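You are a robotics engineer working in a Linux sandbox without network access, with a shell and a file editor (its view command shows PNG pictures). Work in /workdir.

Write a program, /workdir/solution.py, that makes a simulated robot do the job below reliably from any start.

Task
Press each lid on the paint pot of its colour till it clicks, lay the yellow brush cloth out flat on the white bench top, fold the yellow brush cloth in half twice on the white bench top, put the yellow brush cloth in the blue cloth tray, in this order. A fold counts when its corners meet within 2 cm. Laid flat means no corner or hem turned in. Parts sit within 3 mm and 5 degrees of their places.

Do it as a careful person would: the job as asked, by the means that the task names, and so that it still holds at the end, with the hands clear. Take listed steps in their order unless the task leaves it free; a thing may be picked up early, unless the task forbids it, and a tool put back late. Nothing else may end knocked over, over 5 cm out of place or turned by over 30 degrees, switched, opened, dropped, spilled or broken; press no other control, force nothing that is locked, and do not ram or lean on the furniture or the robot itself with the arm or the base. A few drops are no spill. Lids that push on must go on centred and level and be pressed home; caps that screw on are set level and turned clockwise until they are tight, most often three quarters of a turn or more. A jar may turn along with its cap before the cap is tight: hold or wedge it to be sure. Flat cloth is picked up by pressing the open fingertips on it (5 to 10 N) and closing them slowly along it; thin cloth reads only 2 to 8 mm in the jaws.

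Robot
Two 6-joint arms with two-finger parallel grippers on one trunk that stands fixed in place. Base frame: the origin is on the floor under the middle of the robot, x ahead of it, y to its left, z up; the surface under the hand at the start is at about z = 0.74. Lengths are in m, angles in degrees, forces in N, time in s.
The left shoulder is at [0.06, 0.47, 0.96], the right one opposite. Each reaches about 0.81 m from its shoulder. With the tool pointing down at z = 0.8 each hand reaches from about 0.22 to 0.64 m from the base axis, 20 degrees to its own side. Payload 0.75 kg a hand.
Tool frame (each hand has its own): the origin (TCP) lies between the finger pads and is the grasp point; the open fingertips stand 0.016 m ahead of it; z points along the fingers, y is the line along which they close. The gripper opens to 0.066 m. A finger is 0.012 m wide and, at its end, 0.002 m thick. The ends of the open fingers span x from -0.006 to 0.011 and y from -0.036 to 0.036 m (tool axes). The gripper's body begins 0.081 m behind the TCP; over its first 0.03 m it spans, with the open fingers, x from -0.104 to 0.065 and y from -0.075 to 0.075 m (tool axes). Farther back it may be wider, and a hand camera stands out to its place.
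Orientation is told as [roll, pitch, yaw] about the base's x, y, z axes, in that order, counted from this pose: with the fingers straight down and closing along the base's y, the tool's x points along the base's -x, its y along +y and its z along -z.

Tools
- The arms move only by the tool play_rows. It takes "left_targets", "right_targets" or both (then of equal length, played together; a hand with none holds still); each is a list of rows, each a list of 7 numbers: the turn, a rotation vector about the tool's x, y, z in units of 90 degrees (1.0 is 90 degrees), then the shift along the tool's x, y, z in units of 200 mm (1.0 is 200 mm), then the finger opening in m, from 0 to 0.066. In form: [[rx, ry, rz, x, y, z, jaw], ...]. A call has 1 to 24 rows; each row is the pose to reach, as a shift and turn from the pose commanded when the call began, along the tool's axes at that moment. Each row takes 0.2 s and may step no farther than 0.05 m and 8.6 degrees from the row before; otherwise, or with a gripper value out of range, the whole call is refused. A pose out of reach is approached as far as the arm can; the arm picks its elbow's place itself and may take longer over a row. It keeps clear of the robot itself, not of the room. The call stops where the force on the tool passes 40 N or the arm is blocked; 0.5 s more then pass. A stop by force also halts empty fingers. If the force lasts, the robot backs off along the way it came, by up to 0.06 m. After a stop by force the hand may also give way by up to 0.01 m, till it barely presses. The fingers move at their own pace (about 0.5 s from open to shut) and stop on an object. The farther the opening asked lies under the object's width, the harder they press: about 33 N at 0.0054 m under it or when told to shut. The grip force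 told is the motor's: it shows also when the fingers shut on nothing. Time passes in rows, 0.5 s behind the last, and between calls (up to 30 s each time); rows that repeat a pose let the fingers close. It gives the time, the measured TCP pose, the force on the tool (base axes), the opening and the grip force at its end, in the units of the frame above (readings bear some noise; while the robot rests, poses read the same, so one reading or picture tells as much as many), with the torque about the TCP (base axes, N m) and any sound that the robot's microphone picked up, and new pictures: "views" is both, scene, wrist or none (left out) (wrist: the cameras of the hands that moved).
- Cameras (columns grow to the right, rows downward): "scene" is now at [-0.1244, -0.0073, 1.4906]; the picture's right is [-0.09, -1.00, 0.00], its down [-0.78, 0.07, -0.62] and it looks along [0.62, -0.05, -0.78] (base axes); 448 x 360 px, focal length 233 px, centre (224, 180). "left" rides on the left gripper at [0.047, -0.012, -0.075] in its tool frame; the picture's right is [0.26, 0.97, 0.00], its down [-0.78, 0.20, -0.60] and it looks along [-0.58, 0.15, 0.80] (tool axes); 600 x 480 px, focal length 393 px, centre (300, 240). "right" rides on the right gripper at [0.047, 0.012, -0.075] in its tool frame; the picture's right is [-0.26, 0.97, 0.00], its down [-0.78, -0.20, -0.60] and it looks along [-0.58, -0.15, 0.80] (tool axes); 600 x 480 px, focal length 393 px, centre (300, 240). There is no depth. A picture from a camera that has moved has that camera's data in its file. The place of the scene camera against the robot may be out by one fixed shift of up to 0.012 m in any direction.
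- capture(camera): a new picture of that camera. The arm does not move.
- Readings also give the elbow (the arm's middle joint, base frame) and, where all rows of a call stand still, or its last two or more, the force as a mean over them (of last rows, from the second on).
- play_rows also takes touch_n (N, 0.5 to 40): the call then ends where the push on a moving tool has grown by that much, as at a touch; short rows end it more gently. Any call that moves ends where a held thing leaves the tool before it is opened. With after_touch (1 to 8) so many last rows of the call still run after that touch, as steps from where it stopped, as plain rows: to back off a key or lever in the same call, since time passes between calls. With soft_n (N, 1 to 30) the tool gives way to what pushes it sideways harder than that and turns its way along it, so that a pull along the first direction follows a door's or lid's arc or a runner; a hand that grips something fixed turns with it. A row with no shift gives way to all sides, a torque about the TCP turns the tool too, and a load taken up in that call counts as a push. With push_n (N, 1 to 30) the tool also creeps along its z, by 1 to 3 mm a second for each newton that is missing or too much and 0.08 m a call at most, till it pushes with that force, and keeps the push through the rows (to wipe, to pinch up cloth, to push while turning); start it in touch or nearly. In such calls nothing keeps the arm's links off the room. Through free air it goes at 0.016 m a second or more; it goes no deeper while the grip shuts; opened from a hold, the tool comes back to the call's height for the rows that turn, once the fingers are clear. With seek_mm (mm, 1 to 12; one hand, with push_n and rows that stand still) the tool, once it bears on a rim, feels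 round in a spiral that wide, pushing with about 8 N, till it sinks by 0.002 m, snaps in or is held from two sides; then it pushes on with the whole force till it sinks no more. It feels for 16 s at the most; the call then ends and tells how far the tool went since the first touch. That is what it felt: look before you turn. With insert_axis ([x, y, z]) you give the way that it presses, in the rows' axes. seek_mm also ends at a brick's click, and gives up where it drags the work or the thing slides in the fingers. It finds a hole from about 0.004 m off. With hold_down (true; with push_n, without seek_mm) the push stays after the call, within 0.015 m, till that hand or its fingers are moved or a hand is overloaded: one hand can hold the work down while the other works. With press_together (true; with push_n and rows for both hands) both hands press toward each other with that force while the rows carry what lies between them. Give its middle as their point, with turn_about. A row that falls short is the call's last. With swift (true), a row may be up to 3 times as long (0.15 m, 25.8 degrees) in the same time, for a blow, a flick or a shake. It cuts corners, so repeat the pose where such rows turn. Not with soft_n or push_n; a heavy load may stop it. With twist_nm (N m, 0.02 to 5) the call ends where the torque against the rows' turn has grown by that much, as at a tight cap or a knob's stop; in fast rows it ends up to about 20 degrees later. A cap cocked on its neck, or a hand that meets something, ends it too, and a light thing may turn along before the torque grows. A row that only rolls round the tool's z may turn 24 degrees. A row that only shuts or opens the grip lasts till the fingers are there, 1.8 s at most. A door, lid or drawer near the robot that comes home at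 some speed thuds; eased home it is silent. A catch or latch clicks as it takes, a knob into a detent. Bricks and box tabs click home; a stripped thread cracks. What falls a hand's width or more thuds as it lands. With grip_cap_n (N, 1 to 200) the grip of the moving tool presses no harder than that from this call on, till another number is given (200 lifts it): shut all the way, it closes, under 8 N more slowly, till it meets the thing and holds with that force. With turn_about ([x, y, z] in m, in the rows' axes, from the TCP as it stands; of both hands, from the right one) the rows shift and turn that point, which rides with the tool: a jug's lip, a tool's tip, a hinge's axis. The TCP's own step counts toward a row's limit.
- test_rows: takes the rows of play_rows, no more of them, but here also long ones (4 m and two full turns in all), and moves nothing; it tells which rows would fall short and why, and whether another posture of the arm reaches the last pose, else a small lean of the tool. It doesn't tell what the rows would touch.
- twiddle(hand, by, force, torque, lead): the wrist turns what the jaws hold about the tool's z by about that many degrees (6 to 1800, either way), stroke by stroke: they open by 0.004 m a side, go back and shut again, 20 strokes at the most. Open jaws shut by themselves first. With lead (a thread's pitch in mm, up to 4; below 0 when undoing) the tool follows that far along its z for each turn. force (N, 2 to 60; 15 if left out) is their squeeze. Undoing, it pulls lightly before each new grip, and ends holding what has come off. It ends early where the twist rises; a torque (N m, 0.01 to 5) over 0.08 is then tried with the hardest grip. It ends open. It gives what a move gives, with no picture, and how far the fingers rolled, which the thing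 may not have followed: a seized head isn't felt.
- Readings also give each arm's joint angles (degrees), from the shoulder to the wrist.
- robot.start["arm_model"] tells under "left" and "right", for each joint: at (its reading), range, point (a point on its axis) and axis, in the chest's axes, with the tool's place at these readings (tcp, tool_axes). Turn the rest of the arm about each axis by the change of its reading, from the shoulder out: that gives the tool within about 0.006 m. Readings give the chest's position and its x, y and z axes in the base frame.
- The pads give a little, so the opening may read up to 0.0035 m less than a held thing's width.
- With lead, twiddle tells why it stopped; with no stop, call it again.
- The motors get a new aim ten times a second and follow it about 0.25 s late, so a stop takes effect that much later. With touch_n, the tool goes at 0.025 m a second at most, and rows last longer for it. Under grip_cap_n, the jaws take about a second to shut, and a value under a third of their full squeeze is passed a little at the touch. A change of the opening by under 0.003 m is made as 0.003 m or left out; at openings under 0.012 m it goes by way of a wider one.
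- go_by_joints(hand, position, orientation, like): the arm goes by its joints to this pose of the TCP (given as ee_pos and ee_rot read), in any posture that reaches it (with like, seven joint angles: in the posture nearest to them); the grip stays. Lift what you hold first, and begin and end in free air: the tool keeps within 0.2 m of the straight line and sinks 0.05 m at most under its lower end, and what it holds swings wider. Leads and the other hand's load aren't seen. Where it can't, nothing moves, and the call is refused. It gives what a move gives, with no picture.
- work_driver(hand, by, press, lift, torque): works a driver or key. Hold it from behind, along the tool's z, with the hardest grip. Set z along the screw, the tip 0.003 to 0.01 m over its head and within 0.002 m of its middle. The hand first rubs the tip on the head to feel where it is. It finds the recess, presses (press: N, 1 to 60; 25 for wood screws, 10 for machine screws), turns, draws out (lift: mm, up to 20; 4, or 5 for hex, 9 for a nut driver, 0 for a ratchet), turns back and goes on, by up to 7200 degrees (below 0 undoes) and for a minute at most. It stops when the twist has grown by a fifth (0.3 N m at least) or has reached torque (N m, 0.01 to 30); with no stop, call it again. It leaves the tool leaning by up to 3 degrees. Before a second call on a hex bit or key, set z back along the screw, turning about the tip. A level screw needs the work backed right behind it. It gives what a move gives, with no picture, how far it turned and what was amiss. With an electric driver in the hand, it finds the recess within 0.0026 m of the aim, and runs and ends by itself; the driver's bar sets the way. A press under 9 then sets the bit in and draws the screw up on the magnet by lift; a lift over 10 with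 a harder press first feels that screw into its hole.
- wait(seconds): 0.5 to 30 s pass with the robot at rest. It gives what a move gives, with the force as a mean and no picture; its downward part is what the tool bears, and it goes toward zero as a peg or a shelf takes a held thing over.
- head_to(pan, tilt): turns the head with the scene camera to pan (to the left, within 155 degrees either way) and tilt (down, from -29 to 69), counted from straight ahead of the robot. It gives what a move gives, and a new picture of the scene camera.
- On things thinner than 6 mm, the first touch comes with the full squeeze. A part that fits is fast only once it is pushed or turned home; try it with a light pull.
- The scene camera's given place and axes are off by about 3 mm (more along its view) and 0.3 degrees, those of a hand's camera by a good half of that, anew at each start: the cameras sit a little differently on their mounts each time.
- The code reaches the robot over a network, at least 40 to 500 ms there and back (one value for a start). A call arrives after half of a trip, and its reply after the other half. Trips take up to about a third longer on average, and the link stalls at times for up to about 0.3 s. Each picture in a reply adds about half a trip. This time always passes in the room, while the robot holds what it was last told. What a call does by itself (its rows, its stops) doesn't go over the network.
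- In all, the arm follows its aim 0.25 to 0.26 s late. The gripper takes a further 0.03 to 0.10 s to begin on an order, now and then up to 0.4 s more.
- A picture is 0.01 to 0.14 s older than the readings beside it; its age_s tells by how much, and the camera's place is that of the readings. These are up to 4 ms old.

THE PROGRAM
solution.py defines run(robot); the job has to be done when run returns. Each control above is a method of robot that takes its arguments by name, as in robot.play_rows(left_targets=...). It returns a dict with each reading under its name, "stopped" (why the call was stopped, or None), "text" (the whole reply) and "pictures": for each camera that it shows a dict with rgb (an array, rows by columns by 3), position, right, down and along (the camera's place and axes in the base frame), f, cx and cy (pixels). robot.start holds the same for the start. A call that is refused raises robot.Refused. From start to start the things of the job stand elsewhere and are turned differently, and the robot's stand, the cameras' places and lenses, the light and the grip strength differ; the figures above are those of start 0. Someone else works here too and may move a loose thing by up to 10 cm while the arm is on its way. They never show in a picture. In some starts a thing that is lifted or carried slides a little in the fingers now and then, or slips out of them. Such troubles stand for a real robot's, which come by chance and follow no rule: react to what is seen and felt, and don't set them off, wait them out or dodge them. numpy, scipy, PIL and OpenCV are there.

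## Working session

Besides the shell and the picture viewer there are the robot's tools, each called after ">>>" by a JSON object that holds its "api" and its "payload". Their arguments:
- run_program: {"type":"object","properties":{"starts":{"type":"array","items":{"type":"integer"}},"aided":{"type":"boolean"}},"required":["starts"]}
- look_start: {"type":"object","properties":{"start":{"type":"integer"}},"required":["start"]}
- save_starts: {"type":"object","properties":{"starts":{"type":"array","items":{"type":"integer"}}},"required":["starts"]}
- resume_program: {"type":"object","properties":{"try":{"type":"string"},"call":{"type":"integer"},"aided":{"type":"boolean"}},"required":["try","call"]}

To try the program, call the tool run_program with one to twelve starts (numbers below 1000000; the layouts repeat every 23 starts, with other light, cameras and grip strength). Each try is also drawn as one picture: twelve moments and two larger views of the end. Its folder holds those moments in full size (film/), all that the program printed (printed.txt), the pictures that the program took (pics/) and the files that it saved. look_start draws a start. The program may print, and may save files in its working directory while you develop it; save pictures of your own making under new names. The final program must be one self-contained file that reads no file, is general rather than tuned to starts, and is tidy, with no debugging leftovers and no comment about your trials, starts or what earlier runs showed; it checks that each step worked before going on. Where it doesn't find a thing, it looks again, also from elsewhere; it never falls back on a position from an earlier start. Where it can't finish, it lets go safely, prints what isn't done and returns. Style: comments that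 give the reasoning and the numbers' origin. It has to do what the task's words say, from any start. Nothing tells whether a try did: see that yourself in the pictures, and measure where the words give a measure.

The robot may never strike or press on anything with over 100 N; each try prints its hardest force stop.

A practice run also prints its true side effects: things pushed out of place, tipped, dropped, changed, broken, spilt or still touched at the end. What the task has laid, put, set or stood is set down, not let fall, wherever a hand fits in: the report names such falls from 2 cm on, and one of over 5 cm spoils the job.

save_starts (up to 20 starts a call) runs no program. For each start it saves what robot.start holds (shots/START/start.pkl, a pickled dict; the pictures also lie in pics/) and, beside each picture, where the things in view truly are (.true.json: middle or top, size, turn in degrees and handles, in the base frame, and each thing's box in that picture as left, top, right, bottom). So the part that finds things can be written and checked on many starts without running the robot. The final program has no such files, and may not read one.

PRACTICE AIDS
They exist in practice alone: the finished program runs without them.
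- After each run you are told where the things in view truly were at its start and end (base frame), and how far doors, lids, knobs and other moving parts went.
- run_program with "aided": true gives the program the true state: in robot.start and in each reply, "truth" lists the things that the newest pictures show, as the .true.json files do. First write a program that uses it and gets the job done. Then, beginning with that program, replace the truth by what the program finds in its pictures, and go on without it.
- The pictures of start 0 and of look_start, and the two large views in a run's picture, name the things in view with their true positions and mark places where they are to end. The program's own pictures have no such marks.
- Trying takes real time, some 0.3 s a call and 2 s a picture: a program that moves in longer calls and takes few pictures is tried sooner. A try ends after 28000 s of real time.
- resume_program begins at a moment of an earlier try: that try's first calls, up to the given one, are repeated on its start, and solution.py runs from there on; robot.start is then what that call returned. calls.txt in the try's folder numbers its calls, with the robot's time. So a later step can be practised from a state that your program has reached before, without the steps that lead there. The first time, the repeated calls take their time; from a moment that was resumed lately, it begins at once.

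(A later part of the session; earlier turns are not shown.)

```bash
cd /workdir; wc -l src/*.py; cat build.sh; ls dev | tr '\n' ' '; cat src/80_fold.py
```

```text
   200 src/00_head.py
   359 src/10_arm.py
   145 src/20_calib.py
   185 src/30_round.py
   208 src/40_lids.py
    94 src/50_see.py
    84 src/52_outline.py
   163 src/55_hold.py
   146 src/57_room.py
   222 src/60_unfold.py
   154 src/70_flat.py
   208 src/80_fold.py
    48 src/90_run.py
  2216 total
#!/bin/bash
# build.sh final | build.sh dev/xN.py [more files]
cd /workdir
if [ "$1" = final ]; then cat src/*.py > solution.py; else cat src/*.py dev/proxy.py dev/state.py "$@" > solution.py; fi
cat src/*.py > dev/sol.py; python3 -m py_compile solution.py; date
T.py _x.py a.png an1.py an10.py an11.py an12.py an13.py an14.py an2.py an3.py an4.py an5.py an6.py an7.py an8.py an9.py b.png ba_006_start1.pkl ba_006_start14.pkl ba_006_start8.pkl base0.py cache.py calls.py ed.py fake.py lay.py lay2.py lg m0.png m1.png m2.png masks_027.pkl masks_028.pkl masks_029.pkl masks_030.pkl mkcache.py mkmasks.py mkstate.py ortho.py proxy.py sm sol.py src_ctx10 src_ctx11 src_ctx12 src_ctx12a src_ctx13 src_ctx14 src_ctx5 src_ctx7 src_ctx8 src_ctx9 state.py t1.py t10.py t11.py t12.py t13.py t14.py t2.py t20.py t21.py t3.py t4.py t5.py t6.py t7.py t8.py t9.py tb.py tb2.py tc.py tc2.py tm.py trace.py undef.py util.py v1.py v10.py v11.py v12.py v13.py v14.py v15.py v16.py v17.py v2.py v3.py v4.py v5.py v6.py v7.py v9.py wleft.png wright.png x1.py x10.py x11.py x12.py x13.py x14.py x15.py x16.py x17.py x18.py x19.py x2.py x20.py x21.py x22.py x23.py x24.py x25.py x26.py x27.py x3.py x4.py x5.py x6.py x7.py x8.py x9.py xc.py xd.py xe.py xf.py xt.py xu.py 

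# ---------------------------------------------------------------- folding, and into the tray

FOLD_EDGE = 0.28   # x of the first fold
PIN = 0.042        # this much cloth doubles up cleanly between the jaws
EDGE_FORCE = 12.0
INSET = 0.02       # from a corner to the fingers; a longer end flops over
SWEEP_JAW = 0.036
K_INSET = 0.02
STAGGER = 0.006
CLAMP = 0.135
TOW_SLEW = 8


def take_edge(rig, edges, layers, lean=0, pins=(PIN, PIN - 0.005, PIN + 0.005)):
    """At each of {arm: (point of an edge, way into the cloth)} one fingertip pins the cloth, and the other
    comes down outside it and shoves the edge up against the first. That takes all layers, and a known length."""
    thickness = LAYER * (layers - 1)   # the wrist gives by one layer's
    for pin in pins:
        pin, holds = pin + thickness, {}
        opening = pin + 0.012
        for arm, (point, inward) in edges.items():
            position, axes = grip_along(arm, point + (pin - opening / 2) * inward, inward, leans=range(lean, 45, 5))
            holds[arm] = position + thickness / 2 * UP, turn(thickness / opening * np.cross(inward, UP)) @ axes
        pinch(rig, holds, EDGE_FORCE, opening, {arm: inward for arm, (_, inward) in edges.items()})
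        # Jaws that stay wide on a single layer have jammed on cloth that lies across them, and would lose it.
        if all(holding(arm, 0.001) and arm.width < (0.007 if layers == 1 else 0.0135) for arm in edges):
            return pin
        rig.move({arm: [Way(*holds[arm], opening)] for arm in edges}, speed=0.06)
    raise Setback("an edge escapes the fingers")


def between(arm, first, second, share):
    """The axes this share of the way from those of one pose to those of another."""
    numbers = (1 - share) * arm.as_numbers(*first, 0, 0) + share * arm.as_numbers(*second, 0, 0)
    return turn(numbers[3:6]) @ turn(numbers[6] * UP) @ FINGERS_DOWN


def lay_edge(rig, places, path):
    """Carry the held edge to {arm: (point, axes)}, by a path of (share of the way, height)."""
    ways = {}
    for arm, (point, axes) in places.items():
        start, end = arm.aimed, (on_bench(point, axes), axes)
        ways[arm] = [Way(at_height(start[0] + share * (end[0] - start[0]), end[0][2] + height),
                         between(arm, start, end, share)) for share, height in path]
    rig.move(ways, speed=0.08)
    rig.settle(*places, within=0.002)
    still_held(*places)


def rear_finger(arm, point, axes, way, height):
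    """The waypoint that has the rear one of the opened fingertips `height` over `point`, slanted like a chisel."""
    axes = arm.leaned_to_reach(point + (SWEEP_JAW / 2 + 0.01) * way, turn(np.radians(12) * np.cross(way, UP)) @ axes)
    if axes is None:
        raise Setback("the cloth is out of reach")
    forward = axes[:, 1] * np.sign(axes[:, 1] @ way)
    return Way(on_bench(point, axes) + SWEEP_JAW / 2 * forward + (height - 0.001) * UP, axes, SWEEP_JAW)


def roll_out(rig, places, way, layers):
    """Let go of a carried edge. It is curled back on itself, so the finger behind it stays low and rolls it out."""
    height = layers * LAYER + 0.003

    def sweep(*distances, **options):
        rig.move({arm: [rear_finger(arm, point + distance * way, axes, way, height) for distance in distances]
                  for arm, (point, axes) in places.items()}, speed=0.04, **options)
    sweep(0.0)
    rig.settle(*places)
    sweep(0.03, 0.05)
    rig.move({arm: [Way(arm.aimed[0] + 0.04 * UP)] for arm in places}, speed=0.08)


def iron(rig, places, way, layers):
    """The cloth keeps a crease, and a corner that was pinched stands up. So at each of {arm: (corner, axes)}
    the shut fingertips stroke along the side hem onto the corner, and press it flat."""
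    ways = {}
    for arm, (corner, axes) in places.items():
        path = [Way(on_bench(corner - back * way, axes) + (layers * LAYER + height) * UP, axes, 0.004)
                for back, height in ((0.042, 0.04), (0.042, 0.008), (0.025, 0.003), (0.011, 0.001), (0.011, -0.002))]
        ways[arm] = path + [Way(push=-5 * UP), Way(push=0 * UP), Way(path[-1].position + 0.05 * UP)]
    rig.move({arm: path[:1] for arm, path in ways.items()}, speed=0.1)
    rig.settle(*places)
    rig.move({arm: path[1:] for arm, path in ways.items()}, speed=0.04)


def far_corners(rig, lane):
    """With the near hem lifted, each hand sees the far corner of the other side past its shut fingers."""
    rig.wait()
    corners = {}
    for arm in rig.arms:
        guess = np.array([FOLD_EDGE + LONG / 2, lane + arm.sign * SHORT / 2, BENCH_Z])
        window = (abs(PLAN.everywhere() - guess) < 0.075).all(-1)
        points = spots(largest(cloth_plan([rig.look(rig.other(arm))], lead=0.2)[0] & window))
        if len(points) < 100:
            raise Setback("a corner isn't where it was")
        corners[arm] = tip_of(points, unit(AHEAD + arm.sign * LEFT))[0] + 0.003 * (AHEAD + arm.sign * LEFT)
    return corners


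def take_hem(rig, outline, layers, insets):
    """Take the near edge by both ends. Returns the length that is doubled up, and the hands' stance."""
    along = unit(outline.corner(-1, 1) - outline.corner(-1, -1))
    points = {arm: outline.corner(-1, arm.sign) - arm.sign * inset * along for arm, inset in zip(rig.arms, insets)}
    apart = norm(points[rig.left] - points[rig.right])
    lean = int(np.interp(apart, [0.12, 0.17, 0.2], [30, 20, 15]))   # keeps the hands' bodies 1 cm apart
    pin = take_edge(rig, {arm: (point, np.cross(along, UP)) for arm, point in points.items()}, layers, lean)
    return pin, apart, lean


def facing_along(stance, way):
    return turned(stance, turn(np.radians(bearing(way)) * UP))


def lay_hem(rig, middle, way, stance, path, layers, pin, insets):
    """Carry the held edge over, so that the fingers are on either side of `middle`, let go of it,
    and iron the corners that lie {arm: inset} beside the fingers."""
    places = {arm: (middle + offset, axes) for arm, (offset, axes) in facing_along(stance, way).items()}
    lay_edge(rig, places, path)
    roll_out(rig, places, way, layers)
    iron(rig, {arm: (places[arm][0] + pin * way + arm.sign * (inset - 0.004) * np.cross(UP, way), places[arm][1])
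               for arm, inset in insets.items()}, way, layers)


def fold_first(rig, outline, lane):
    """Fold the near end onto the far one. Returns the new outline."""
    pin, apart, lean = take_hem(rig, outline, 1, (INSET, INSET))
    # Lifting the hem this high draws the far one in to where the packet is to end.
    lead(rig, *(([FOLD_EDGE + ahead, lane, BENCH_Z + height], abreast(rig, apart, inward))
                for ahead, height, inward in ((0.005, 0.07, 15), (-0.005, 0.145, 20), (-0.007, 0.24, 28))), speed=0.08)
    corners = far_corners(rig, lane)
    far, way = (corners[rig.left] + corners[rig.right]) / 2, np.cross(unit(corners[rig.left] - corners[rig.right]), UP)
    # The hem goes over low, so that the fold forms behind its place and is rolled forward. One that
    # forms ahead of it stays there and leaves the top too long.
    lead(rig, (far - (LONG / 2 + 0.01) * way + 0.15 * UP, facing_along(abreast(rig, apart, 20), way)), speed=0.08)
    lay_hem(rig, far - (pin - 0.003) * way + STAGGER * np.cross(UP, way), way, abreast(rig, apart, lean),
            [(0.17, 0.12), (0.47, 0.098), (0.75, 0.058), (0.91, 0.025), (1, 0.007)], 2, pin, dict.fromkeys(rig.arms, INSET))
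    return look_at_cloth(rig, lane)


def check_fold(outline, size, seams):
    """A top layer that is 2 cm too long or too short makes the packet 1 cm longer, and one that is turned back shows."""
    excess = outline.size - size
    if excess.max() > 0.0065 or excess.min() < -0.01 or outline.seams() > seams:
        raise Setback("the corners of a fold don't meet")


def twirl(rig, stations):
    """Slide and turn the packet under the open fingertips of the right hand, through stations of (middle, angle)."""
    arm = rig.right
    park(rig, rig.left)
    for yaw in (0, 90, -90):
        path = [next(grips(arm, middle, [yaw + angle]), None) for middle, angle in stations]
        if all(path):
            return drag(rig, {arm: path}, 6.0, OPEN)
    raise Setback("the cloth is out of reach")


def turn_half_fold(rig, outline, room):
    """Turn the packet to the right, which brings a short edge to the hands. It ends as far left as there is
    room and 3 degrees short of a quarter turn, for the left hand's reach. Returns the new outline."""
    stations = []
    for share, angle in zip(np.linspace(0, 1, 7), np.linspace(outline.yaw, -87, 7)):
        reach = abs(np.array([heading(angle), heading(angle + 90)]).T) @ outline.size / 2
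        goal = np.array([NEAR_EDGE - 0.005 + reach[0], min(room.left - 0.012 + 0.008 * share, 0.095) - reach[1], BENCH_Z])
        stations.append((outline.middle + min(3 * share, 1) * (goal - outline.middle), angle))
    twirl(rig, stations)
    return look_at_cloth(rig, room.lane)


def fold_second(rig, outline, lane):
    """Fold the near edge onto the far one once more, minding the right end, where the four corners meet."""
    pin, apart, lean = take_hem(rig, outline, 2, (0.022, K_INSET))
    along = unit(outline.corner(1, 1) - outline.corner(1, -1))
    way = np.cross(along, UP)
    middle = outline.corner(1, -1) + (K_INSET + apart / 2 + 0.005) * along - (pin + 0.005) * way
    lay_hem(rig, middle, way, abreast(rig, apart, lean),
            [(0.1, 0.045), (0.3, 0.085), (0.52, 0.1), (0.75, 0.08), (0.93, 0.045), (1, 0.012)], 4, pin, {rig.right: K_INSET})
    return look_at_cloth(rig, lane)


def bring_to_tray(rig, outline, room):
    """Turn the packet back and slide it up to the tray, with the second fold facing it."""
    tray = room.tray
    goal = at_height(tray.middle - (TRAY_SIZE[0] / 2 + 0.045 + SHORT / 4) * tray.rightward, BENCH_Z)
    twirl(rig, [(outline.middle + share * (goal - outline.middle), angle) for share, angle in
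                zip(np.linspace(0, 1, 7), np.linspace(outline.yaw, bearing(-tray.rightward) - TOW_SLEW, 7))])
    return look_at_cloth(rig, room.lane - 0.08)


def put_in_tray(rig, outline, room):
    """Tow the packet over the rim by its second fold, which holds all four layers together."""
    arm, tray, way = rig.right, room.tray, room.tray.rightward
    park(rig, rig.left)
    point = outline.corner(1, -1) + CLAMP * unit(outline.corner(-1, -1) - outline.corner(1, -1))
    take_edge(rig, {arm: (point, outline.across)}, 4, pins=(0.032, 0.038, 0.044))
    # The fold stands up between the jaws, which takes 2 cm off the packet's width.
    end = tray.middle + (SHORT / 4 - 0.008) * way + (LONG / 4 - CLAMP + 0.01) * np.cross(UP, way)
    rig.move({arm: [Way(at_height(arm.aimed[0] + 0.02 * way, TRAY_RIM + 0.025)),
                    Way(at_height(end - 0.03 * way, TRAY_RIM + 0.025), tool_axes(bearing(way) + 90 - TOW_SLEW)),
                    Way(at_height(end, TRAY_FLOOR + 5 * LAYER))]}, speed=0.06)
    still_held(arm)
    rig.go(arm, arm.aimed[0] + 0.017 * way, jaw=0.034, speed=0.04)   # opens toward the fold, and lets that lie down
    rig.rise(arm, OVER_ALL)
    room.tray = Tray(rig)
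    packet = Outline(cloth_plan(room.tray.pictures, TRAY_FLOOR + 0.006)[0], room.tray.pictures)
    if room.tray.inside(packet.points).min() < 0 or abs(packet.share / outline.share - 1) > 0.2:
        raise Setback("the cloth doesn't lie folded in the tray")
```

```bash
cd /workdir; cat src/70_flat.py; cat src/90_run.py
```

```text
# ---------------------------------------------------------------- laying the cloth flat

BENCH_EDGE = 0.21   # x of the bench's front edge
NEAR_EDGE = 0.272   # where the cloth's near edge is laid
HELD_UP = 0.4       # x at which it is held up


def stretch(rig, middle):
    """Draw the hands apart till the cloth between them is taut; the soft wrists then give by
    about 3 mm for each newton. Returns their distance."""
    for apart in np.arange(0.18, SHORT, 0.025):
        lead(rig, (middle, abreast(rig, apart, 25)), speed=0.2)
        span = norm(rig.left.position - rig.right.position)
        if span < apart - 0.008:
            break
    return span + 0.01


def hold_up(rig, lane):
    """Lift the held side till the cloth hangs free, and shake down what lies over it. Returns the hands' distance."""
    lead(rig, ([HELD_UP, lane, 0.98], abreast(rig, 0.18, 25)), speed=0.2)
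    apart = stretch(rig, [HELD_UP, lane, 1.2])
    shake(rig, [HELD_UP, lane, 1.2], apart + 0.01, 0.11)
    return apart


def hanging_width(rig, lane):
    """The least width of the cloth that is held up, between 0.1 and 0.33 m under the hands."""
    rig.wait(1)
    picture = rig.look()
    ys, zs = np.meshgrid(lane + np.arange(-0.25, 0.25, 0.002), np.arange(0.87, 1.1, 0.01))
    pixels = picture.pixels(np.dstack([np.full_like(ys, HELD_UP), ys, zs])).astype(np.float32)
    cloth = cv2.remap(largest(cloth_pixels(picture)[0]).astype(np.float32), pixels, None, cv2.INTER_LINEAR)
    return cloth.sum(1).min() * 0.002


def hold_open(rig, holder, lane):
    """From any hold to the whole sheet hanging by a short side. Returns the hands' distance.
    A corner that is held twisted wraps 4 cm or more of its side round, and a wrong hold leaves
    the sheet short or pointed. Then the search begins anew from the right hand's corner."""
    for _ in range(4):
        hold_short_side(rig, hold_diagonal(rig, holder, lane), lane)
        apart = hold_up(rig, lane)
        if hanging_width(rig, lane) > SHORT - 0.035:
            return apart
        lead(rig, ([HANG[0], lane, 1.32], abreast(rig, 0.2, 25)), speed=0.2)
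        holder = rig.right
        leave_to(rig, holder)
    raise Setback("the cloth doesn't hang open")


def lay_out(rig, apart, lane):
    """Lay the hanging cloth from far to near, and let go of it at the bench's edge."""
    stance = abreast(rig, apart)
    lay(rig, stance, [0.675, lane], [0.27, lane], LONG - 0.05)
    lead(rig, ([0.232, lane, BENCH_Z + 0.02], turned(stance, turn(np.radians(28) * LEFT))), speed=0.08)
    lift_off(rig, *rig.arms, jaw=OPEN)


def take_near_end(rig, outline):
    """Pinch the hem at both near corners, the outer finger just on the cloth."""
    along = unit(outline.corner(-1, 1) - outline.corner(-1, -1))
    inward = np.cross(along, UP)
    points = {arm: outline.corner(-1, arm.sign) + (OPEN / 2 + 0.003) * inward - arm.sign * 0.014 * along
              for arm in rig.arms}
    deeper = max(0.0, ROBOT_FRONT + 0.078 - min(point[0] for point in points.values()))
    pinch(rig, {arm: grip_along(arm, points[arm] + deeper * inward, inward) for arm in rig.arms})
    still_held(*rig.arms)


def across_at(outline, x):
    """For each side, points of the cloth at this x, from its edge to its middle."""
    ys = outline.points[(abs(outline.points[:, 0] - x) < PLAN.step) & (outline.depth > 0.02), 1]
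    if not len(ys):
        raise Setback("the cloth doesn't reach the bench's edge")
    return {1: np.linspace([x, ys.max(), 0], [x, ys.mean() + 0.06, 0], 4),
            -1: np.linspace([x, ys.min(), 0], [x, ys.mean() - 0.06, 0], 4)}


def hang_over_edge(rig, outline, room):
    """Slide the near end over the bench's edge, where it hangs out straight. Two thirds of the
    cloth's length stay on top and hold it there. Returns how far it was moved."""
    far = min(outline.corner(1, side)[0] for side in (1, -1))
    total = max(far - (BENCH_EDGE + 2 / 3 * LONG), 0.0)
    count, moved = int(np.ceil(total / 0.1)), 0.0
    for _ in range(count):   # a longer piece would ruck up ahead of the fingers
        step = total / count
        points = across_at(outline, BENCH_EDGE + 0.02 + step + moved)
        drag(rig, {arm: stroke(arm, room, [(point + (farther - moved) * AHEAD, point + (farther - moved - step) * AHEAD)
                                           for farther in (0, 0.025, 0.05) for point in points[arm.sign]])
                   for arm in rig.arms})
        moved += step
    return moved


def draw_back(rig, outline, room, moved):
    """Draw the cloth by its far corners to its place in the lane."""
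    tips, lane = {side: outline.corner(1, side) - moved * AHEAD for side in (1, -1)}, room.lane
    along = unit(tips[1] - tips[-1])
    half = min(norm(tips[1] - tips[-1]), SHORT) / 2 + 0.009   # the soft arms then keep the far hem taut
    places = [*itertools.product((0.025, 0.05, 0.08), (0.03, 0.045, 0.06, 0.08, 0.1)), (0.025, 0.15), (0.025, 0.2)]
    drag(rig, {arm: stroke(arm, room, [(tips[arm.sign] + back * np.cross(UP, along) - arm.sign * inset * along,
                                        np.array([NEAR_EDGE + LONG - back, lane + arm.sign * (half - inset), 0]))
                                       for inset, back in places])
               for arm in rig.arms})


def is_ready(outline, lane):
    """Whether it lies flat, and in its place in the lane."""
    off = outline.points.mean(0)[:2] - [NEAR_EDGE + LONG / 2, lane]
    room_for_hands = min(outline.corner(-1, side)[0] for side in (1, -1)) > ROBOT_FRONT + 0.072
    return outline.is_flat() and abs(outline.yaw) < 8 and norm(off) < 0.035 and room_for_hands


def straighten(rig, outline, room):
    """Hang the rumpled near end over the edge and draw it back; once more if it alone is still at fault."""
    for _ in range(2):
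        draw_back(rig, outline, room, hang_over_edge(rig, outline, room))
        outline = look_at_cloth(rig, room.lane)
        if outline.is_flat() or not outline.whole_end(1):
            break
    return outline


def spread(rig, room, attempt, layered):
    """One go at laying the cloth flat from however it lies. Returns its outline.

    Laid down by a short side, the trailing end comes out straight and the held end rumpled; that one is
    then straightened over the bench's edge. A corner that was held twisted leaves a flap along the side;
    for that the cloth is taken by its near end and laid again. Creases that outlast this call for a new start."""
    lane = room.lane
    outline = look_at_cloth(rig, lane)
    if not outline.is_flat() or attempt % 3 == 2:
        holder = pick_up(rig, outline, room, None if layered or attempt % 4 == 2 else int(attempt % 4 == 3))
        apart = hold_open(rig, holder, lane)
        for relays_left in (1, 0):
            lay_out(rig, apart, lane)
            outline = look_at_cloth(rig, lane)
            if outline.share < 0.72:   # a flap this wide doesn't hang out
                break
            outline = straighten(rig, outline, room)
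            if outline.is_flat() or not relays_left or outline.width(-1) < SHORT - 0.04:
                break
            take_near_end(rig, outline)
            apart = hold_up(rig, lane)
    for _ in range(2):
        if outline.is_flat() and not is_ready(outline, lane):
            draw_back(rig, outline, room, 0.0)
            outline = look_at_cloth(rig, lane)
    if not is_ready(outline, lane):
        raise Setback("the cloth doesn't lie flat")
    return outline


# ---------------------------------------------------------------- the job

STEPS = ("lids pressed on the pots", "cloth laid flat", "cloth folded twice", "cloth put in the tray")
TIME_LIMIT = 3000   # s; one go at the cloth takes about 400


def do_cloth(rig, room, done):
    """Whatever goes wrong with the cloth, the remedy is to spread it out afresh."""
    for attempt in itertools.count():
        layered = len(done) > 1
        del done[1:]
        try:
            room.clear(rig)
            outline = spread(rig, room, attempt, layered)
            done.append(STEPS[1])
            outline = fold_first(rig, outline, room.lane)
            check_fold(outline, (LONG / 2 - 0.002, SHORT + 0.002), 80)
            outline = fold_second(rig, turn_half_fold(rig, outline, room), room.lane)
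            check_fold(outline, (SHORT / 2 + 0.002, LONG / 2), 400)
            done.append(STEPS[2])
            put_in_tray(rig, bring_to_tray(rig, outline, room), room)
            return done.append(STEPS[3])
        except Setback:
            if rig.reply["t"] > TIME_LIMIT or attempt == 20:
                raise
            put_down(rig, room.lane)


def run(robot):
    rig, room, done = Rig(robot), None, []
    try:
        calibrate(rig)
        lids, pots, pictures = uncover_pots(rig)
        close_pots(rig, lids, pots)
        done.append(STEPS[0])
        room = Room(pots, board_edge(rig, pictures))
        do_cloth(rig, room, done)
    except (Setback, robot.Refused) as trouble:
        print(f"Not done: {', '.join(STEPS[len(done):])} ({trouble}).")
    put_down(rig, room.lane if room else 0.0)
    if room:
        try:
            room.restore(rig)
        except (Setback, robot.Refused) as trouble:
            print(f"Not done: strip and tray slid back to their places ({trouble}).")
        put_down(rig, room.lane)
```

```bash
cd /workdir; cat src/00_head.py src/10_arm.py
```

```text
"""Lids on the paint pots; brush cloth spread, folded twice and put in its tray."""
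import itertools
import re
from contextlib import suppress

import cv2
import numpy as np
from scipy import ndimage

BENCH_Z = 0.74    # height of the bench top, from the robot's description
TIP = 0.016       # the fingertips stand this far ahead of the TCP
OPEN = 0.066      # widest opening of the jaws
UP = np.array([0.0, 0.0, 1.0])
FINGERS_DOWN = np.diag([-1.0, 1.0, -1.0])   # tool axes at roll = pitch = yaw = 0


class Setback(Exception):
    """An attempt at a step has failed; the message says why."""


# ---------------------------------------------------------------- geometry

def norm(v):
    return np.linalg.norm(v, axis=-1)


def unit(v):
    v = np.asarray(v, float)
    return v / np.maximum(norm(v), 1e-12)[..., None]


def turn(vector):
    """Rotation matrix of a rotation vector (radians)."""
    return cv2.Rodrigues(np.asarray(vector, float))[0]


def turn_vector(matrix):
    """Rotation vector of a matrix; unlike OpenCV's it is exact for tiny angles too."""
    skew = (matrix - matrix.T)[[2, 0, 1], [1, 2, 0]] / 2
    sine, cosine = norm(skew), (np.trace(matrix) - 1) / 2
    if cosine < -0.99:
        return cv2.Rodrigues(matrix)[0].ravel()
    return skew if sine < 1e-9 else skew * np.arctan2(sine, cosine) / sine


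def heading(degrees):
    """Level unit vector at this angle from the base's x."""
    return np.array([np.cos(np.radians(degrees)), np.sin(np.radians(degrees)), 0.0])


def bearing(v):
    return float(np.degrees(np.arctan2(v[1], v[0])))


def wrap(degrees, period=360):
    return (degrees + period / 2) % period - period / 2


def at_height(point, z):
    return np.array([point[0], point[1], z])


def tool_axes(yaw=0.0, tilt=0.0, toward=0.0):
    """Fingers down, closing across the bearing `yaw` (the way the hand's camera
    looks), then leaned by `tilt` so that they point out to the bearing `toward`."""
    return turn(np.radians(tilt) * heading(toward - 90)) @ turn(np.radians(yaw) * UP) @ FINGERS_DOWN


def lean_and_yaw(axes):
    """Split tool axes into the level rotation vector that leans the fingers, and the yaw."""
    across = np.cross(-UP, axes[:, 2])
    lean = unit(across) * np.arctan2(norm(across), -axes[2, 2])
    return lean, bearing(-(turn(-lean) @ axes)[:, 0])


def axes_from_reading(angles):
    roll, pitch, yaw = np.radians(angles)
    return turn([0, 0, yaw]) @ turn([0, pitch, 0]) @ turn([roll, 0, 0]) @ FINGERS_DOWN


def reading_from_axes(axes):
    m = axes @ FINGERS_DOWN
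    return np.degrees([np.arctan2(m[2, 1], m[2, 2]), -np.arcsin(m[2, 0]), np.arctan2(m[1, 0], m[0, 0])])


def blur(image, sigma):
    return cv2.GaussianBlur(image, (0, 0), sigma)


def disc(radius):
    size = 2 * int(round(radius)) + 1
    return cv2.getStructuringElement(cv2.MORPH_ELLIPSE, (size, size))


def grow(mask, radius):
    return cv2.dilate(mask.astype(np.uint8), disc(radius)) > 0


def shrink(mask, radius):
    return cv2.erode(mask.astype(np.uint8), disc(radius)) > 0


class Grid:
    """A plan of the bench: rows run along x, columns along y, `step` metres apart."""

    def __init__(self, x0, x1, y0, y1, step):
        self.origin, self.step = np.array([x0, y0]), step
        self.shape = (int((x1 - x0) / step), int((y1 - y0) / step))

    def cells(self, points):
        """(column, row) of points."""
        return ((np.asarray(points)[..., :2] - self.origin) / self.step)[..., ::-1]

    def points(self, cells, z=BENCH_Z):
        xy = np.asarray(cells, float)[..., ::-1] * self.step + self.origin
        return np.concatenate([xy, np.full(xy.shape[:-1] + (1,), z)], -1)

    def everywhere(self, z=BENCH_Z):
        return self.points(np.indices(self.shape)[::-1].transpose(1, 2, 0), z)

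    def read(self, image, points, outside=0.0):
        cells = self.cells(points)
        return ndimage.map_coordinates(np.asarray(image, np.float32), [cells[..., 1], cells[..., 0]],
                                       order=1, cval=outside)


def once(method):
    """Keep what a method without arguments returns."""
    def kept(self):
        known = self.__dict__.setdefault("known", {})
        if method not in known:
            known[method] = method(self)
        return known[method]
    return kept


class Picture:
    """A picture with its camera's place and axes (right, down, along) in the base frame."""

    def __init__(self, data, arm=None):
        self.rgb = np.asarray(data["rgb"])
        self.focal = data["f"]
        self.centre = np.array([data["cx"], data["cy"]]) - 0.5
        self.told = (np.array(data["position"], float), np.array([data["right"], data["down"], data["along"]]).T)
        self.position, self.axes = self.told
        self.arm = arm
        if arm is not None:
            self.joints, self.width = arm.q.copy(), arm.width
            self.correct(arm.error)

    def correct(self, error):
        """Move a hand camera from where it was read to where it is, given the arm's errors."""
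        read_tcp, read_axes = self.arm.forward(self.joints)
        self.tip, self.tool = self.arm.true_pose(self.joints, error)
        self.position = self.tip + self.tool @ (read_axes.T @ (self.told[0] - read_tcp) + error[11:14] - TIP * UP)
        self.axes = self.tool @ turn(error[14:17]) @ read_axes.T @ self.told[1]

    def pixels(self, points):
        local = (points - self.position) @ self.axes
        return local[..., :2] / np.maximum(local[..., 2:], 1e-3) * self.focal + self.centre

    def rays(self, pixels):
        flat = (np.asarray(pixels, float) - self.centre) / self.focal
        return np.concatenate([flat, np.ones(flat.shape[:-1] + (1,))], -1) @ self.axes.T

    def on_level(self, pixels, z=BENCH_Z):
        """Where the rays through these pixels meet the height z."""
        rays = self.rays(pixels)
        return self.position + rays * (z - self.position[2]) / np.minimum(rays[..., 2:], -1e-3)

    def from_above(self, image, grid, z=BENCH_Z):
        """`image` (of this picture's size) as a plan of the level z; 0 where it shows nothing."""
        pixels = self.pixels(grid.everywhere(z)).astype(np.float32)
        return cv2.remap(np.asarray(image, np.float32), pixels.clip(-9, 9999), None, cv2.INTER_LINEAR)

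    @once
    def smooth(self):
        return blur(self.rgb.astype(np.float32), 0.7)

    @once
    def hidden(self):
        """1 where the hand's own open fingers are in the way."""
        if self.arm is None or self.width < OPEN / 2:
            return np.zeros(self.rgb.shape[:2], np.float32)
        return self.arm.fingers.astype(np.float32)

    @once
    def balanced(self):
        """Colours as shares of the bench's white, which takes out exposure and colour cast.
        The bench fills the brightest part of every picture that is used."""
        image = self.rgb.astype(np.float32)
        least = blur(image, 1.5).min(2)
        low, high = np.percentile(least, [80, 97])
        return image / image[(least >= low) & (least <= high)].mean(0).clip(1)

    def tinted(self):
        """Colours freed of the camera's cast alone; this also serves where no bench is in view."""
        if self.arm is None:
            return self.balanced()
        return self.rgb.astype(np.float32) / self.arm.white


# ---------------------------------------------------------------- the arms

JOINTS = [0, 1, 3, 4, 5, 6]   # of the seven that are listed, the third doesn't move
UPPER_ARM, FOREARM, HAND = 0.306, 0.3, 0.2   # lengths from arm_model; the hand's is wrist to TCP
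# Corners of the gripper's body from the fingertips, in tool axes, as described.
BODY = np.array([[x, y, -0.081 - TIP] for x in (-0.104, 0.065) for y in (-0.075, 0.075)])
# The hand as balls (x, y, z from the fingertips in tool axes, radius), taken from pictures of it:
# fingers, their rail, the camera, the box opposite, and the wrist.
BALLS = np.array([[0, 0, -0.035, 0.028], [0.003, 0, -0.07, 0.04], [0, -0.055, -0.105, 0.028], [0, 0.055, -0.105, 0.028],
                  [0.052, 0, -0.1, 0.018], [-0.085, 0, -0.135, 0.033], [-0.01, 0, -0.13, 0.04], [0, 0, -0.18, 0.035],
                  [0, 0, -0.225, 0.04]])
ROBOT_FRONT, ROBOT_FRONT_TOP = 0.185, 0.94   # test_rows keeps those corners ahead of this x, up to this z
# How the soft joints answer, measured as command minus reading on the resting arm:
STIFFNESS = np.array([43.0, 265.0, 227.0, 10.0, 37.0, 10.4])   # N m per radian
FRICTION = np.radians([0.24, 0.65, 0.44, 0.0, 0.08, 0.3])      # lag behind the last movement
SAG = np.radians([0.0, 2.36, 1.7, 0.0, 6.0, 0.0])              # per metre of the hand's lever
# Spread of the errors in the readings: six joint zeros, shift (3) and lean (2) of the
# arm's foot, shift (3) and turn (3) of the camera on its mount. They follow the
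# description: tool 2 to 6 degrees and some mm off, cameras about 2 mm and 0.2 degrees.
ERROR_SPREAD = np.r_[np.radians([1.5, 0.7, 0.9, 4, 3, 4]), 0.005, 0.005, 0.003, np.radians([0.3, 0.3]),
                     [0.0015] * 3, np.radians([0.2] * 3)]


def balls(position, axes):
    return position + BALLS[:, :3] @ axes.T


def gap(first, second):
    """The room between two hands at these poses."""
    return (norm(balls(*first)[:, None] - balls(*second)) - BALLS[:, 3] - BALLS[:, 3:]).min()


class Arm:
    """One arm's kinematics and state. Joint vectors are motor readings in radians;
    poses are true ones, of the point between the fingertips, unless they come from forward()."""

    def __init__(self, side, start):
        model, chest = start["arm_model"][side], np.array(start["chest position"])
        self.side = side
        self.sign = 1 if side == "left" else -1
        self.at = np.radians(model["at"])[JOINTS]
        self.limits = np.radians(model["range"])[JOINTS]
        self.joint_axes = unit(np.array(model["axis"])[JOINTS])
        self.joint_points = np.array(model["point"])[JOINTS] + chest
        self.tcp = np.array(model["tcp"]) + chest
        self.tool = turn(turn_vector(np.array(model["tool_axes"]).T @ FINGERS_DOWN)) @ FINGERS_DOWN
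        self.shoulder = self.joint_points[1]
        self.error = np.zeros(len(ERROR_SPREAD))
        self.read(start)
        self.aim = self.q.copy()             # joints that the arm is meant to stand at
        self.command = self.forward(self.q)  # the pose that the next rows count from
        self.jaw = OPEN                      # opening asked for
        self.push = np.zeros(3)              # force that the tool is meant to press with
        self.white = self.fingers = None     # its camera's white, and the pixels of the open fingers

    def chain(self, q):
        """Each joint's axis and point, and the tool's pose, at joint angles q."""
        rotation, shift, axes, points = np.eye(3), np.zeros(3), [], []
        for axis, point, angle in zip(self.joint_axes, self.joint_points, q - self.at):
            axes.append(rotation @ axis)
            points.append(rotation @ point + shift)
            step = turn(axes[-1] * angle)
            rotation, shift = step @ rotation, step @ (shift - points[-1]) + points[-1]
        return np.array(axes), np.array(points), rotation @ self.tcp + shift, rotation @ self.tool

    def forward(self, q):
        return self.chain(q)[2:]

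    def inverse(self, position, axes, q):
        """Joints near q that give this pose (Newton's method), or None."""
        for _ in range(25):
            joint_axes, points, tcp, tool = self.chain(q)
            miss = np.r_[position - tcp, turn_vector(axes @ tool.T)]
            if norm(miss) < 1e-5:
                return q
            jacobian = np.hstack([np.cross(joint_axes, tcp - points), joint_axes]).T
            step = np.linalg.solve(jacobian.T @ jacobian + 1e-7 * np.eye(6), jacobian.T @ miss)
            q = q + step * min(1.0, 0.6 / max(abs(step)))
        return None

    def true_pose(self, q, error=None):
        error = self.error if error is None else error
        position, axes = self.forward(q + error[:6])
        lean = turn([error[9], error[10], 0])
        return self.shoulder + error[6:9] + lean @ (position + TIP * axes[:, 2] - self.shoulder), lean @ axes

    def joints_for(self, position, axes, near=None):
        """Readings at which the tool truly has this pose, or None if it is out of reach."""
        lean = turn([self.error[9], self.error[10], 0])
        position = self.shoulder + lean.T @ (position - self.shoulder - self.error[6:9])
        axes = lean.T @ axes
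        position = position - TIP * axes[:, 2]
        wrist = position - HAND * axes[:, 2] - self.shoulder
        if norm(wrist) > UPPER_ARM + FOREARM - 0.004:
            return None
        if near is None:
            way = self.sign * bearing(wrist)
            near = np.radians([-way, 20, 80, 0, 70, wrap(self.sign * bearing(axes[:, 1]) - self.sign * 90 - way)])
        q = self.inverse(position, axes, near + self.error[:6])
        if q is None:
            return None
        q = q - self.error[:6]
        room = np.radians(2)   # left for the sag and friction allowances
        return q if np.all((q > self.limits[:, 0] + room) & (q < self.limits[:, 1] - room)) else None

    def reaches(self, position, fingers):
        """Whether the tips can be at `position` with the fingers along these directions, short of a
        straight elbow, with the upper arm within 77 degrees of upright (its stop is at 81) and the
        wrist bent by less than 115 (its stop is at 126)."""
        wrist = position - (HAND + TIP) * fingers - self.shoulder - self.error[6:9]
        span = norm(wrist)
        bend = np.arccos(np.clip((UPPER_ARM ** 2 + span ** 2 - FOREARM ** 2) / (2 * UPPER_ARM * span), -1, 1))
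        slope = np.arctan2(norm(wrist[..., :2]), wrist[..., 2])
        along = (unit(wrist[..., :2]) * fingers[..., :2]).sum(-1) * np.sin(slope + bend) + fingers[..., 2] * np.cos(slope + bend)
        return (span < 0.595) & (slope - bend < np.radians(77)) & (along > np.cos(np.radians(115)))

    def can(self, position, axes):
        """Whether the hand can take this pose, with its body clear of the robot's own, the wrist's
        roll short of its stops, and the wrist bent: rows can't lead through a straight one."""
        body = position + BODY @ axes.T
        clear = np.all((body[:, 0] > ROBOT_FRONT) | (body[:, 2] > ROBOT_FRONT_TOP))
        rolled = abs(wrap(lean_and_yaw(axes)[1] - self.outward(position)))
        if not (clear and rolled < 150 and self.reaches(position, axes[:, 2])):
            return False
        q = self.joints_for(position, axes)
        return q is not None and q[4] > np.radians(14)

    def leaned_to_reach(self, position, axes):
        """`axes` leaned outward by the least that brings `position` within reach, or None."""
        pivot, fingers = heading(self.outward(position) - 90), axes[:, 2]
        angles = np.radians(np.arange(0, 90, 0.5))[:, None]
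        leaned = (fingers * np.cos(angles) + np.cross(pivot, fingers) * np.sin(angles)
                  + pivot * (pivot @ fingers) * (1 - np.cos(angles)))
        fine = self.reaches(position, leaned)
        return turn(pivot * angles[fine.argmax()]) @ axes if fine.any() else None

    def command_for(self, q, moving=0.0, push=np.zeros(3)):
        """The pose to ask for so that the soft joints end up at q, pressing with `push`."""
        axes, points, tcp, tool = self.chain(q)
        weight = np.cross(tcp - 0.14 * tool[:, 2] - points, -UP)
        pressing = np.cross(tcp + TIP * tool[:, 2] - points, push)
        return self.forward(q - SAG * (axes * weight).sum(1) + FRICTION * moving
                            + (axes * pressing).sum(1) / STIFFNESS)

    def as_numbers(self, position, axes, jaw, push, before=None):
        """Position (3), lean (3), yaw, jaw and push (3) in one vector that can be interpolated.
        The yaw is kept within half a turn of the arm's own bearing, as the wrist's roll is."""
        numbers = np.zeros(11) if before is None else before.copy()
        for part, value in ((slice(0, 3), position), (7, jaw), (slice(8, 11), push)):
            if value is not None:
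                numbers[part] = value
        if axes is not None:
            numbers[3:6], yaw = lean_and_yaw(axes)
            numbers[6] = np.radians(self.outward(numbers) + wrap(yaw - self.outward(numbers)))
        return numbers

    def read(self, reply):
        key = self.side + "_"
        # The pose is told more finely than the joints are.
        told = np.radians(reply[key + "joint angles"])[JOINTS]
        fine = self.inverse(np.array(reply[key + "ee_pos"]), axes_from_reading(reply[key + "ee_rot"]), told)
        self.q = fine if fine is not None and max(abs(fine - told)) < 0.05 else told
        self.width = reply[key + "width"]
        self.force = np.array(reply.get(key + "mean force", reply[key + "force"]))

    @property
    def position(self):
        return self.true_pose(self.q)[0]

    @property
    def axes(self):
        return self.true_pose(self.q)[1]

    @property
    def aimed(self):
        return self.true_pose(self.aim)

    def outward(self, point):
        """Bearing of a point as seen from the shoulder."""
        return bearing(np.asarray(point)[:2] - self.shoulder[:2])


class Way:
    """A waypoint; what is left out stays as it was."""

    def __init__(self, position=None, axes=None, jaw=None, push=None):
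        self.position, self.axes, self.jaw, self.push = position, axes, jaw, push


class Rig:
    """The robot, moved and read in true base coordinates."""

    def __init__(self, robot):
        self.robot = robot
        self.left, self.right = self.arms = [Arm(side, robot.start) for side in ("left", "right")]
        self.reply = robot.start
        self.heard = ""

    def other(self, arm):
        return self.right if arm is self.left else self.left

    def take(self, reply):
        self.reply = reply
        self.heard += str(reply.get("heard", ""))
        for arm in self.arms:
            arm.read(reply)
        return reply

    def wait(self, seconds=0.5):
        self.take(self.robot.wait(seconds=seconds))

    def look(self, arm=None):
        """A picture from this arm's camera, or from the scene camera."""
        name = arm.side if arm else "scene"
        return Picture(self.robot.capture(camera=name)["pictures"][name], arm)

    def swing(self, arm, position, axes):
        """Go by the joints, through free air. This also tells exactly what is commanded."""
        position = np.asarray(position, float)
        axes = arm.leaned_to_reach(position, axes)
        q = None if axes is None else arm.joints_for(position, axes)
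        if q is None:
            raise Setback("a pose is out of reach")
        self.swing_to(arm, q, 2)

    def keep_apart(self, paths):
        """The robot lets its hands run into each other, so their paths ({arm: joints}) are checked here."""
        steps = max(map(len, paths.values()))
        poses = [[arm.aimed] + [arm.true_pose(q) for q in paths[arm]] if arm in paths else [arm.aimed] * (steps + 1)
                 for arm in self.arms]
        gaps = [gap(*pair) for pair in zip(*poses)]
        if min(gaps) < min(0.004, gaps[0] - 0.002):
            raise Setback("the hands would touch each other")

    def swing_to(self, arm, q, halvings):
        self.keep_apart({arm: np.linspace(arm.aim, q, 20)})
        command = arm.command_for(q)
        like = np.zeros(7)
        like[JOINTS] = np.degrees(q)
        try:
            self.take(self.robot.go_by_joints(hand=arm.side, position=command[0].tolist(),
                                              orientation=reading_from_axes(command[1]).tolist(), like=like.tolist()))
        except self.robot.Refused as refusal:
            if not halvings:
                raise Setback(str(refusal)) from refusal
            # A wide arc is refused for straying from the straight line; its halves stray less.
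            self.swing_to(arm, (arm.aim + q) / 2, halvings - 1)
            self.swing_to(arm, q, halvings - 1)
        arm.aim, arm.command, arm.push = q, command, np.zeros(3)

    def move(self, ways, speed=0.15, **options):
        """Lead one or both arms ({arm: [Way, ...]}) along straight lines, in step with each
        other; a hand leans outward where it must to reach."""
        rows = {arm: [] for arm in ways}
        joints = {arm: arm.aim for arm in ways}
        moving = {arm: np.zeros(6) for arm in ways}
        state = {arm: arm.as_numbers(*arm.aimed, arm.jaw, arm.push) for arm in ways}
        for leg in zip(*ways.values()):
            goal = {arm: arm.as_numbers(way.position, way.axes, way.jaw, way.push, state[arm])
                    for arm, way in zip(ways, leg)}
            change = np.abs([goal[arm] - state[arm] for arm in ways])
            # A row lasts 0.2 s. It turns by 6 degrees and adds 3 N at most; in slow moves the
            # jaws go 6 mm a row.
            count = int(np.ceil(max(norm(change[:, :3]).max() / (0.2 * speed), norm(change[:, 3:7]).max() / 0.105,
                                    change[:, 7].max() / 0.006 * (speed < 0.1), change[:, 8:].max() / 3, 0.5)))
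            for arm in ways:
                for now in np.linspace(state[arm], goal[arm], count + 1)[1:]:
                    axes = arm.leaned_to_reach(now[:3], turn(now[3:6]) @ turn(now[6] * UP) @ FINGERS_DOWN)
                    q = None if axes is None else arm.joints_for(now[:3], axes, joints[arm])
                    if q is None:
                        raise Setback("a pose is out of reach")
                    # Friction turns round within about 0.15 degrees of a joint's movement.
                    moving[arm] = np.clip(moving[arm] + (q - joints[arm]) / np.radians(0.15), -1, 1)
                    joints[arm] = q
                    rows[arm].append((arm.command_for(q, moving[arm], now[8:]), now[7], q, now[8:]))
            state = goal
        self.keep_apart({arm: [row[2] for row in played] for arm, played in rows.items()})
        # Let the arm catch up, then drop the friction allowance, or it would creep on.
        for arm, played in rows.items():
            _, jaw, q, push = played[-1]
            played += [played[-1], (arm.command_for(q, 0.0, push), jaw, q, push)]
        self.play(rows, **options)

    def play(self, rows, **options):
        """Play rows of (commanded pose, jaw, aimed joints, push), 24 to a call."""
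        while any(rows.values()):
            rows = self.within_limits(rows, 3 if options.get("swift") else 1)
            targets = {}
            for arm, played in rows.items():
                origin, frame = arm.command
                targets[arm.side + "_targets"] = [
                    [*(turn_vector(frame.T @ axes) / (np.pi / 2)).tolist(),
                     *(frame.T @ (position - origin) / 0.2).tolist(), float(np.clip(jaw, 0, OPEN))]
                    for (position, axes), jaw, _, _ in played[:24]]
            reply = self.take(self.robot.play_rows(**targets, **options))
            # A call also ends when the fingers lose touch with something. That is no reason to
            # stay there; what they hold is told by their opening afterwards.
            lost = re.search(r"row (\d+).*left the tool", reply["stopped"] or "")
            done = int(lost[1]) if lost else 24
            for arm, played in rows.items():
                arm.command, arm.jaw, arm.aim, arm.push = played[:done][-1]
                if reply["stopped"]:
                    arm.command = arm.forward(arm.q)
            if not lost and (reply["stopped"] or "out of reach" in reply["text"]):
                for arm in rows:
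                    arm.aim, arm.command, arm.push = arm.q.copy(), arm.forward(arm.q), np.zeros(3)
                raise Setback(reply["stopped"] or "an arm couldn't follow its path")
            rows = {arm: played[min(done, len(played) - bool(lost)):] for arm, played in rows.items()}

    @staticmethod
    def within_limits(rows, factor):
        """Split rows that would step farther than the 0.05 m and 8.6 degrees allowed."""
        out = {arm: [] for arm in rows}
        before = {arm: arm.command for arm in rows}
        for step in zip(*rows.values()):
            change = {arm: (row[0][0] - before[arm][0], turn_vector(before[arm][1].T @ row[0][1]))
                      for arm, row in zip(rows, step)}
            count = int(max(max(norm(shift) / 0.049, np.degrees(norm(twist)) / 8.4)
                            for shift, twist in change.values()) / factor) + 1
            for arm, row in zip(rows, step):
                (position, axes), (shift, twist) = before[arm], change[arm]
                out[arm] += [((position + shift * k / count, axes @ turn(twist * k / count)), *row[1:])
                             for k in range(1, count + 1)]
                before[arm] = row[0]
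        return out

    def go(self, arm, position=None, axes=None, jaw=None, push=None, **options):
        self.move({arm: [Way(position, axes, jaw, push)]}, **options)

    def open(self, *arms):
        """Open the jaws where they are, whatever the pose."""
        self.play({arm: [(arm.command, OPEN, arm.aim, np.zeros(3))] * 3 for arm in arms})

    def shift(self, arm, vector, **options):
        self.go(arm, arm.aimed[0] + np.asarray(vector), **options)

    def rise(self, arm, height, **options):
        if arm.aimed[0][2] < height - 0.001:
            self.go(arm, at_height(arm.aimed[0], height), **options)

    def travel(self, arm, position, axes, height, jaw=None, speed=0.15):
        """Up to `height` at least, across, and down to `position`."""
        start = arm.aimed[0]
        self.move({arm: [Way(at_height(start, max(height, start[2]))),
                                Way(at_height(position, max(height, position[2])), axes, jaw), Way(position)]}, speed)

    def settle(self, *arms, within=0.001):
        """Nudge joints that friction has left short of their aim."""
        for _ in range(3):
            if all(norm(arm.position - arm.aimed[0]) < within for arm in arms):
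                return
            rows = {}
            for arm in arms:
                moving = np.clip((arm.aim - arm.q) / np.radians(0.12), -1.15, 1.15)
                rows[arm] = [(arm.command_for(arm.aim, share * moving), arm.jaw, arm.aim, np.zeros(3))
                             for share in (1, 1, 1, 0)]
            self.play(rows)
```

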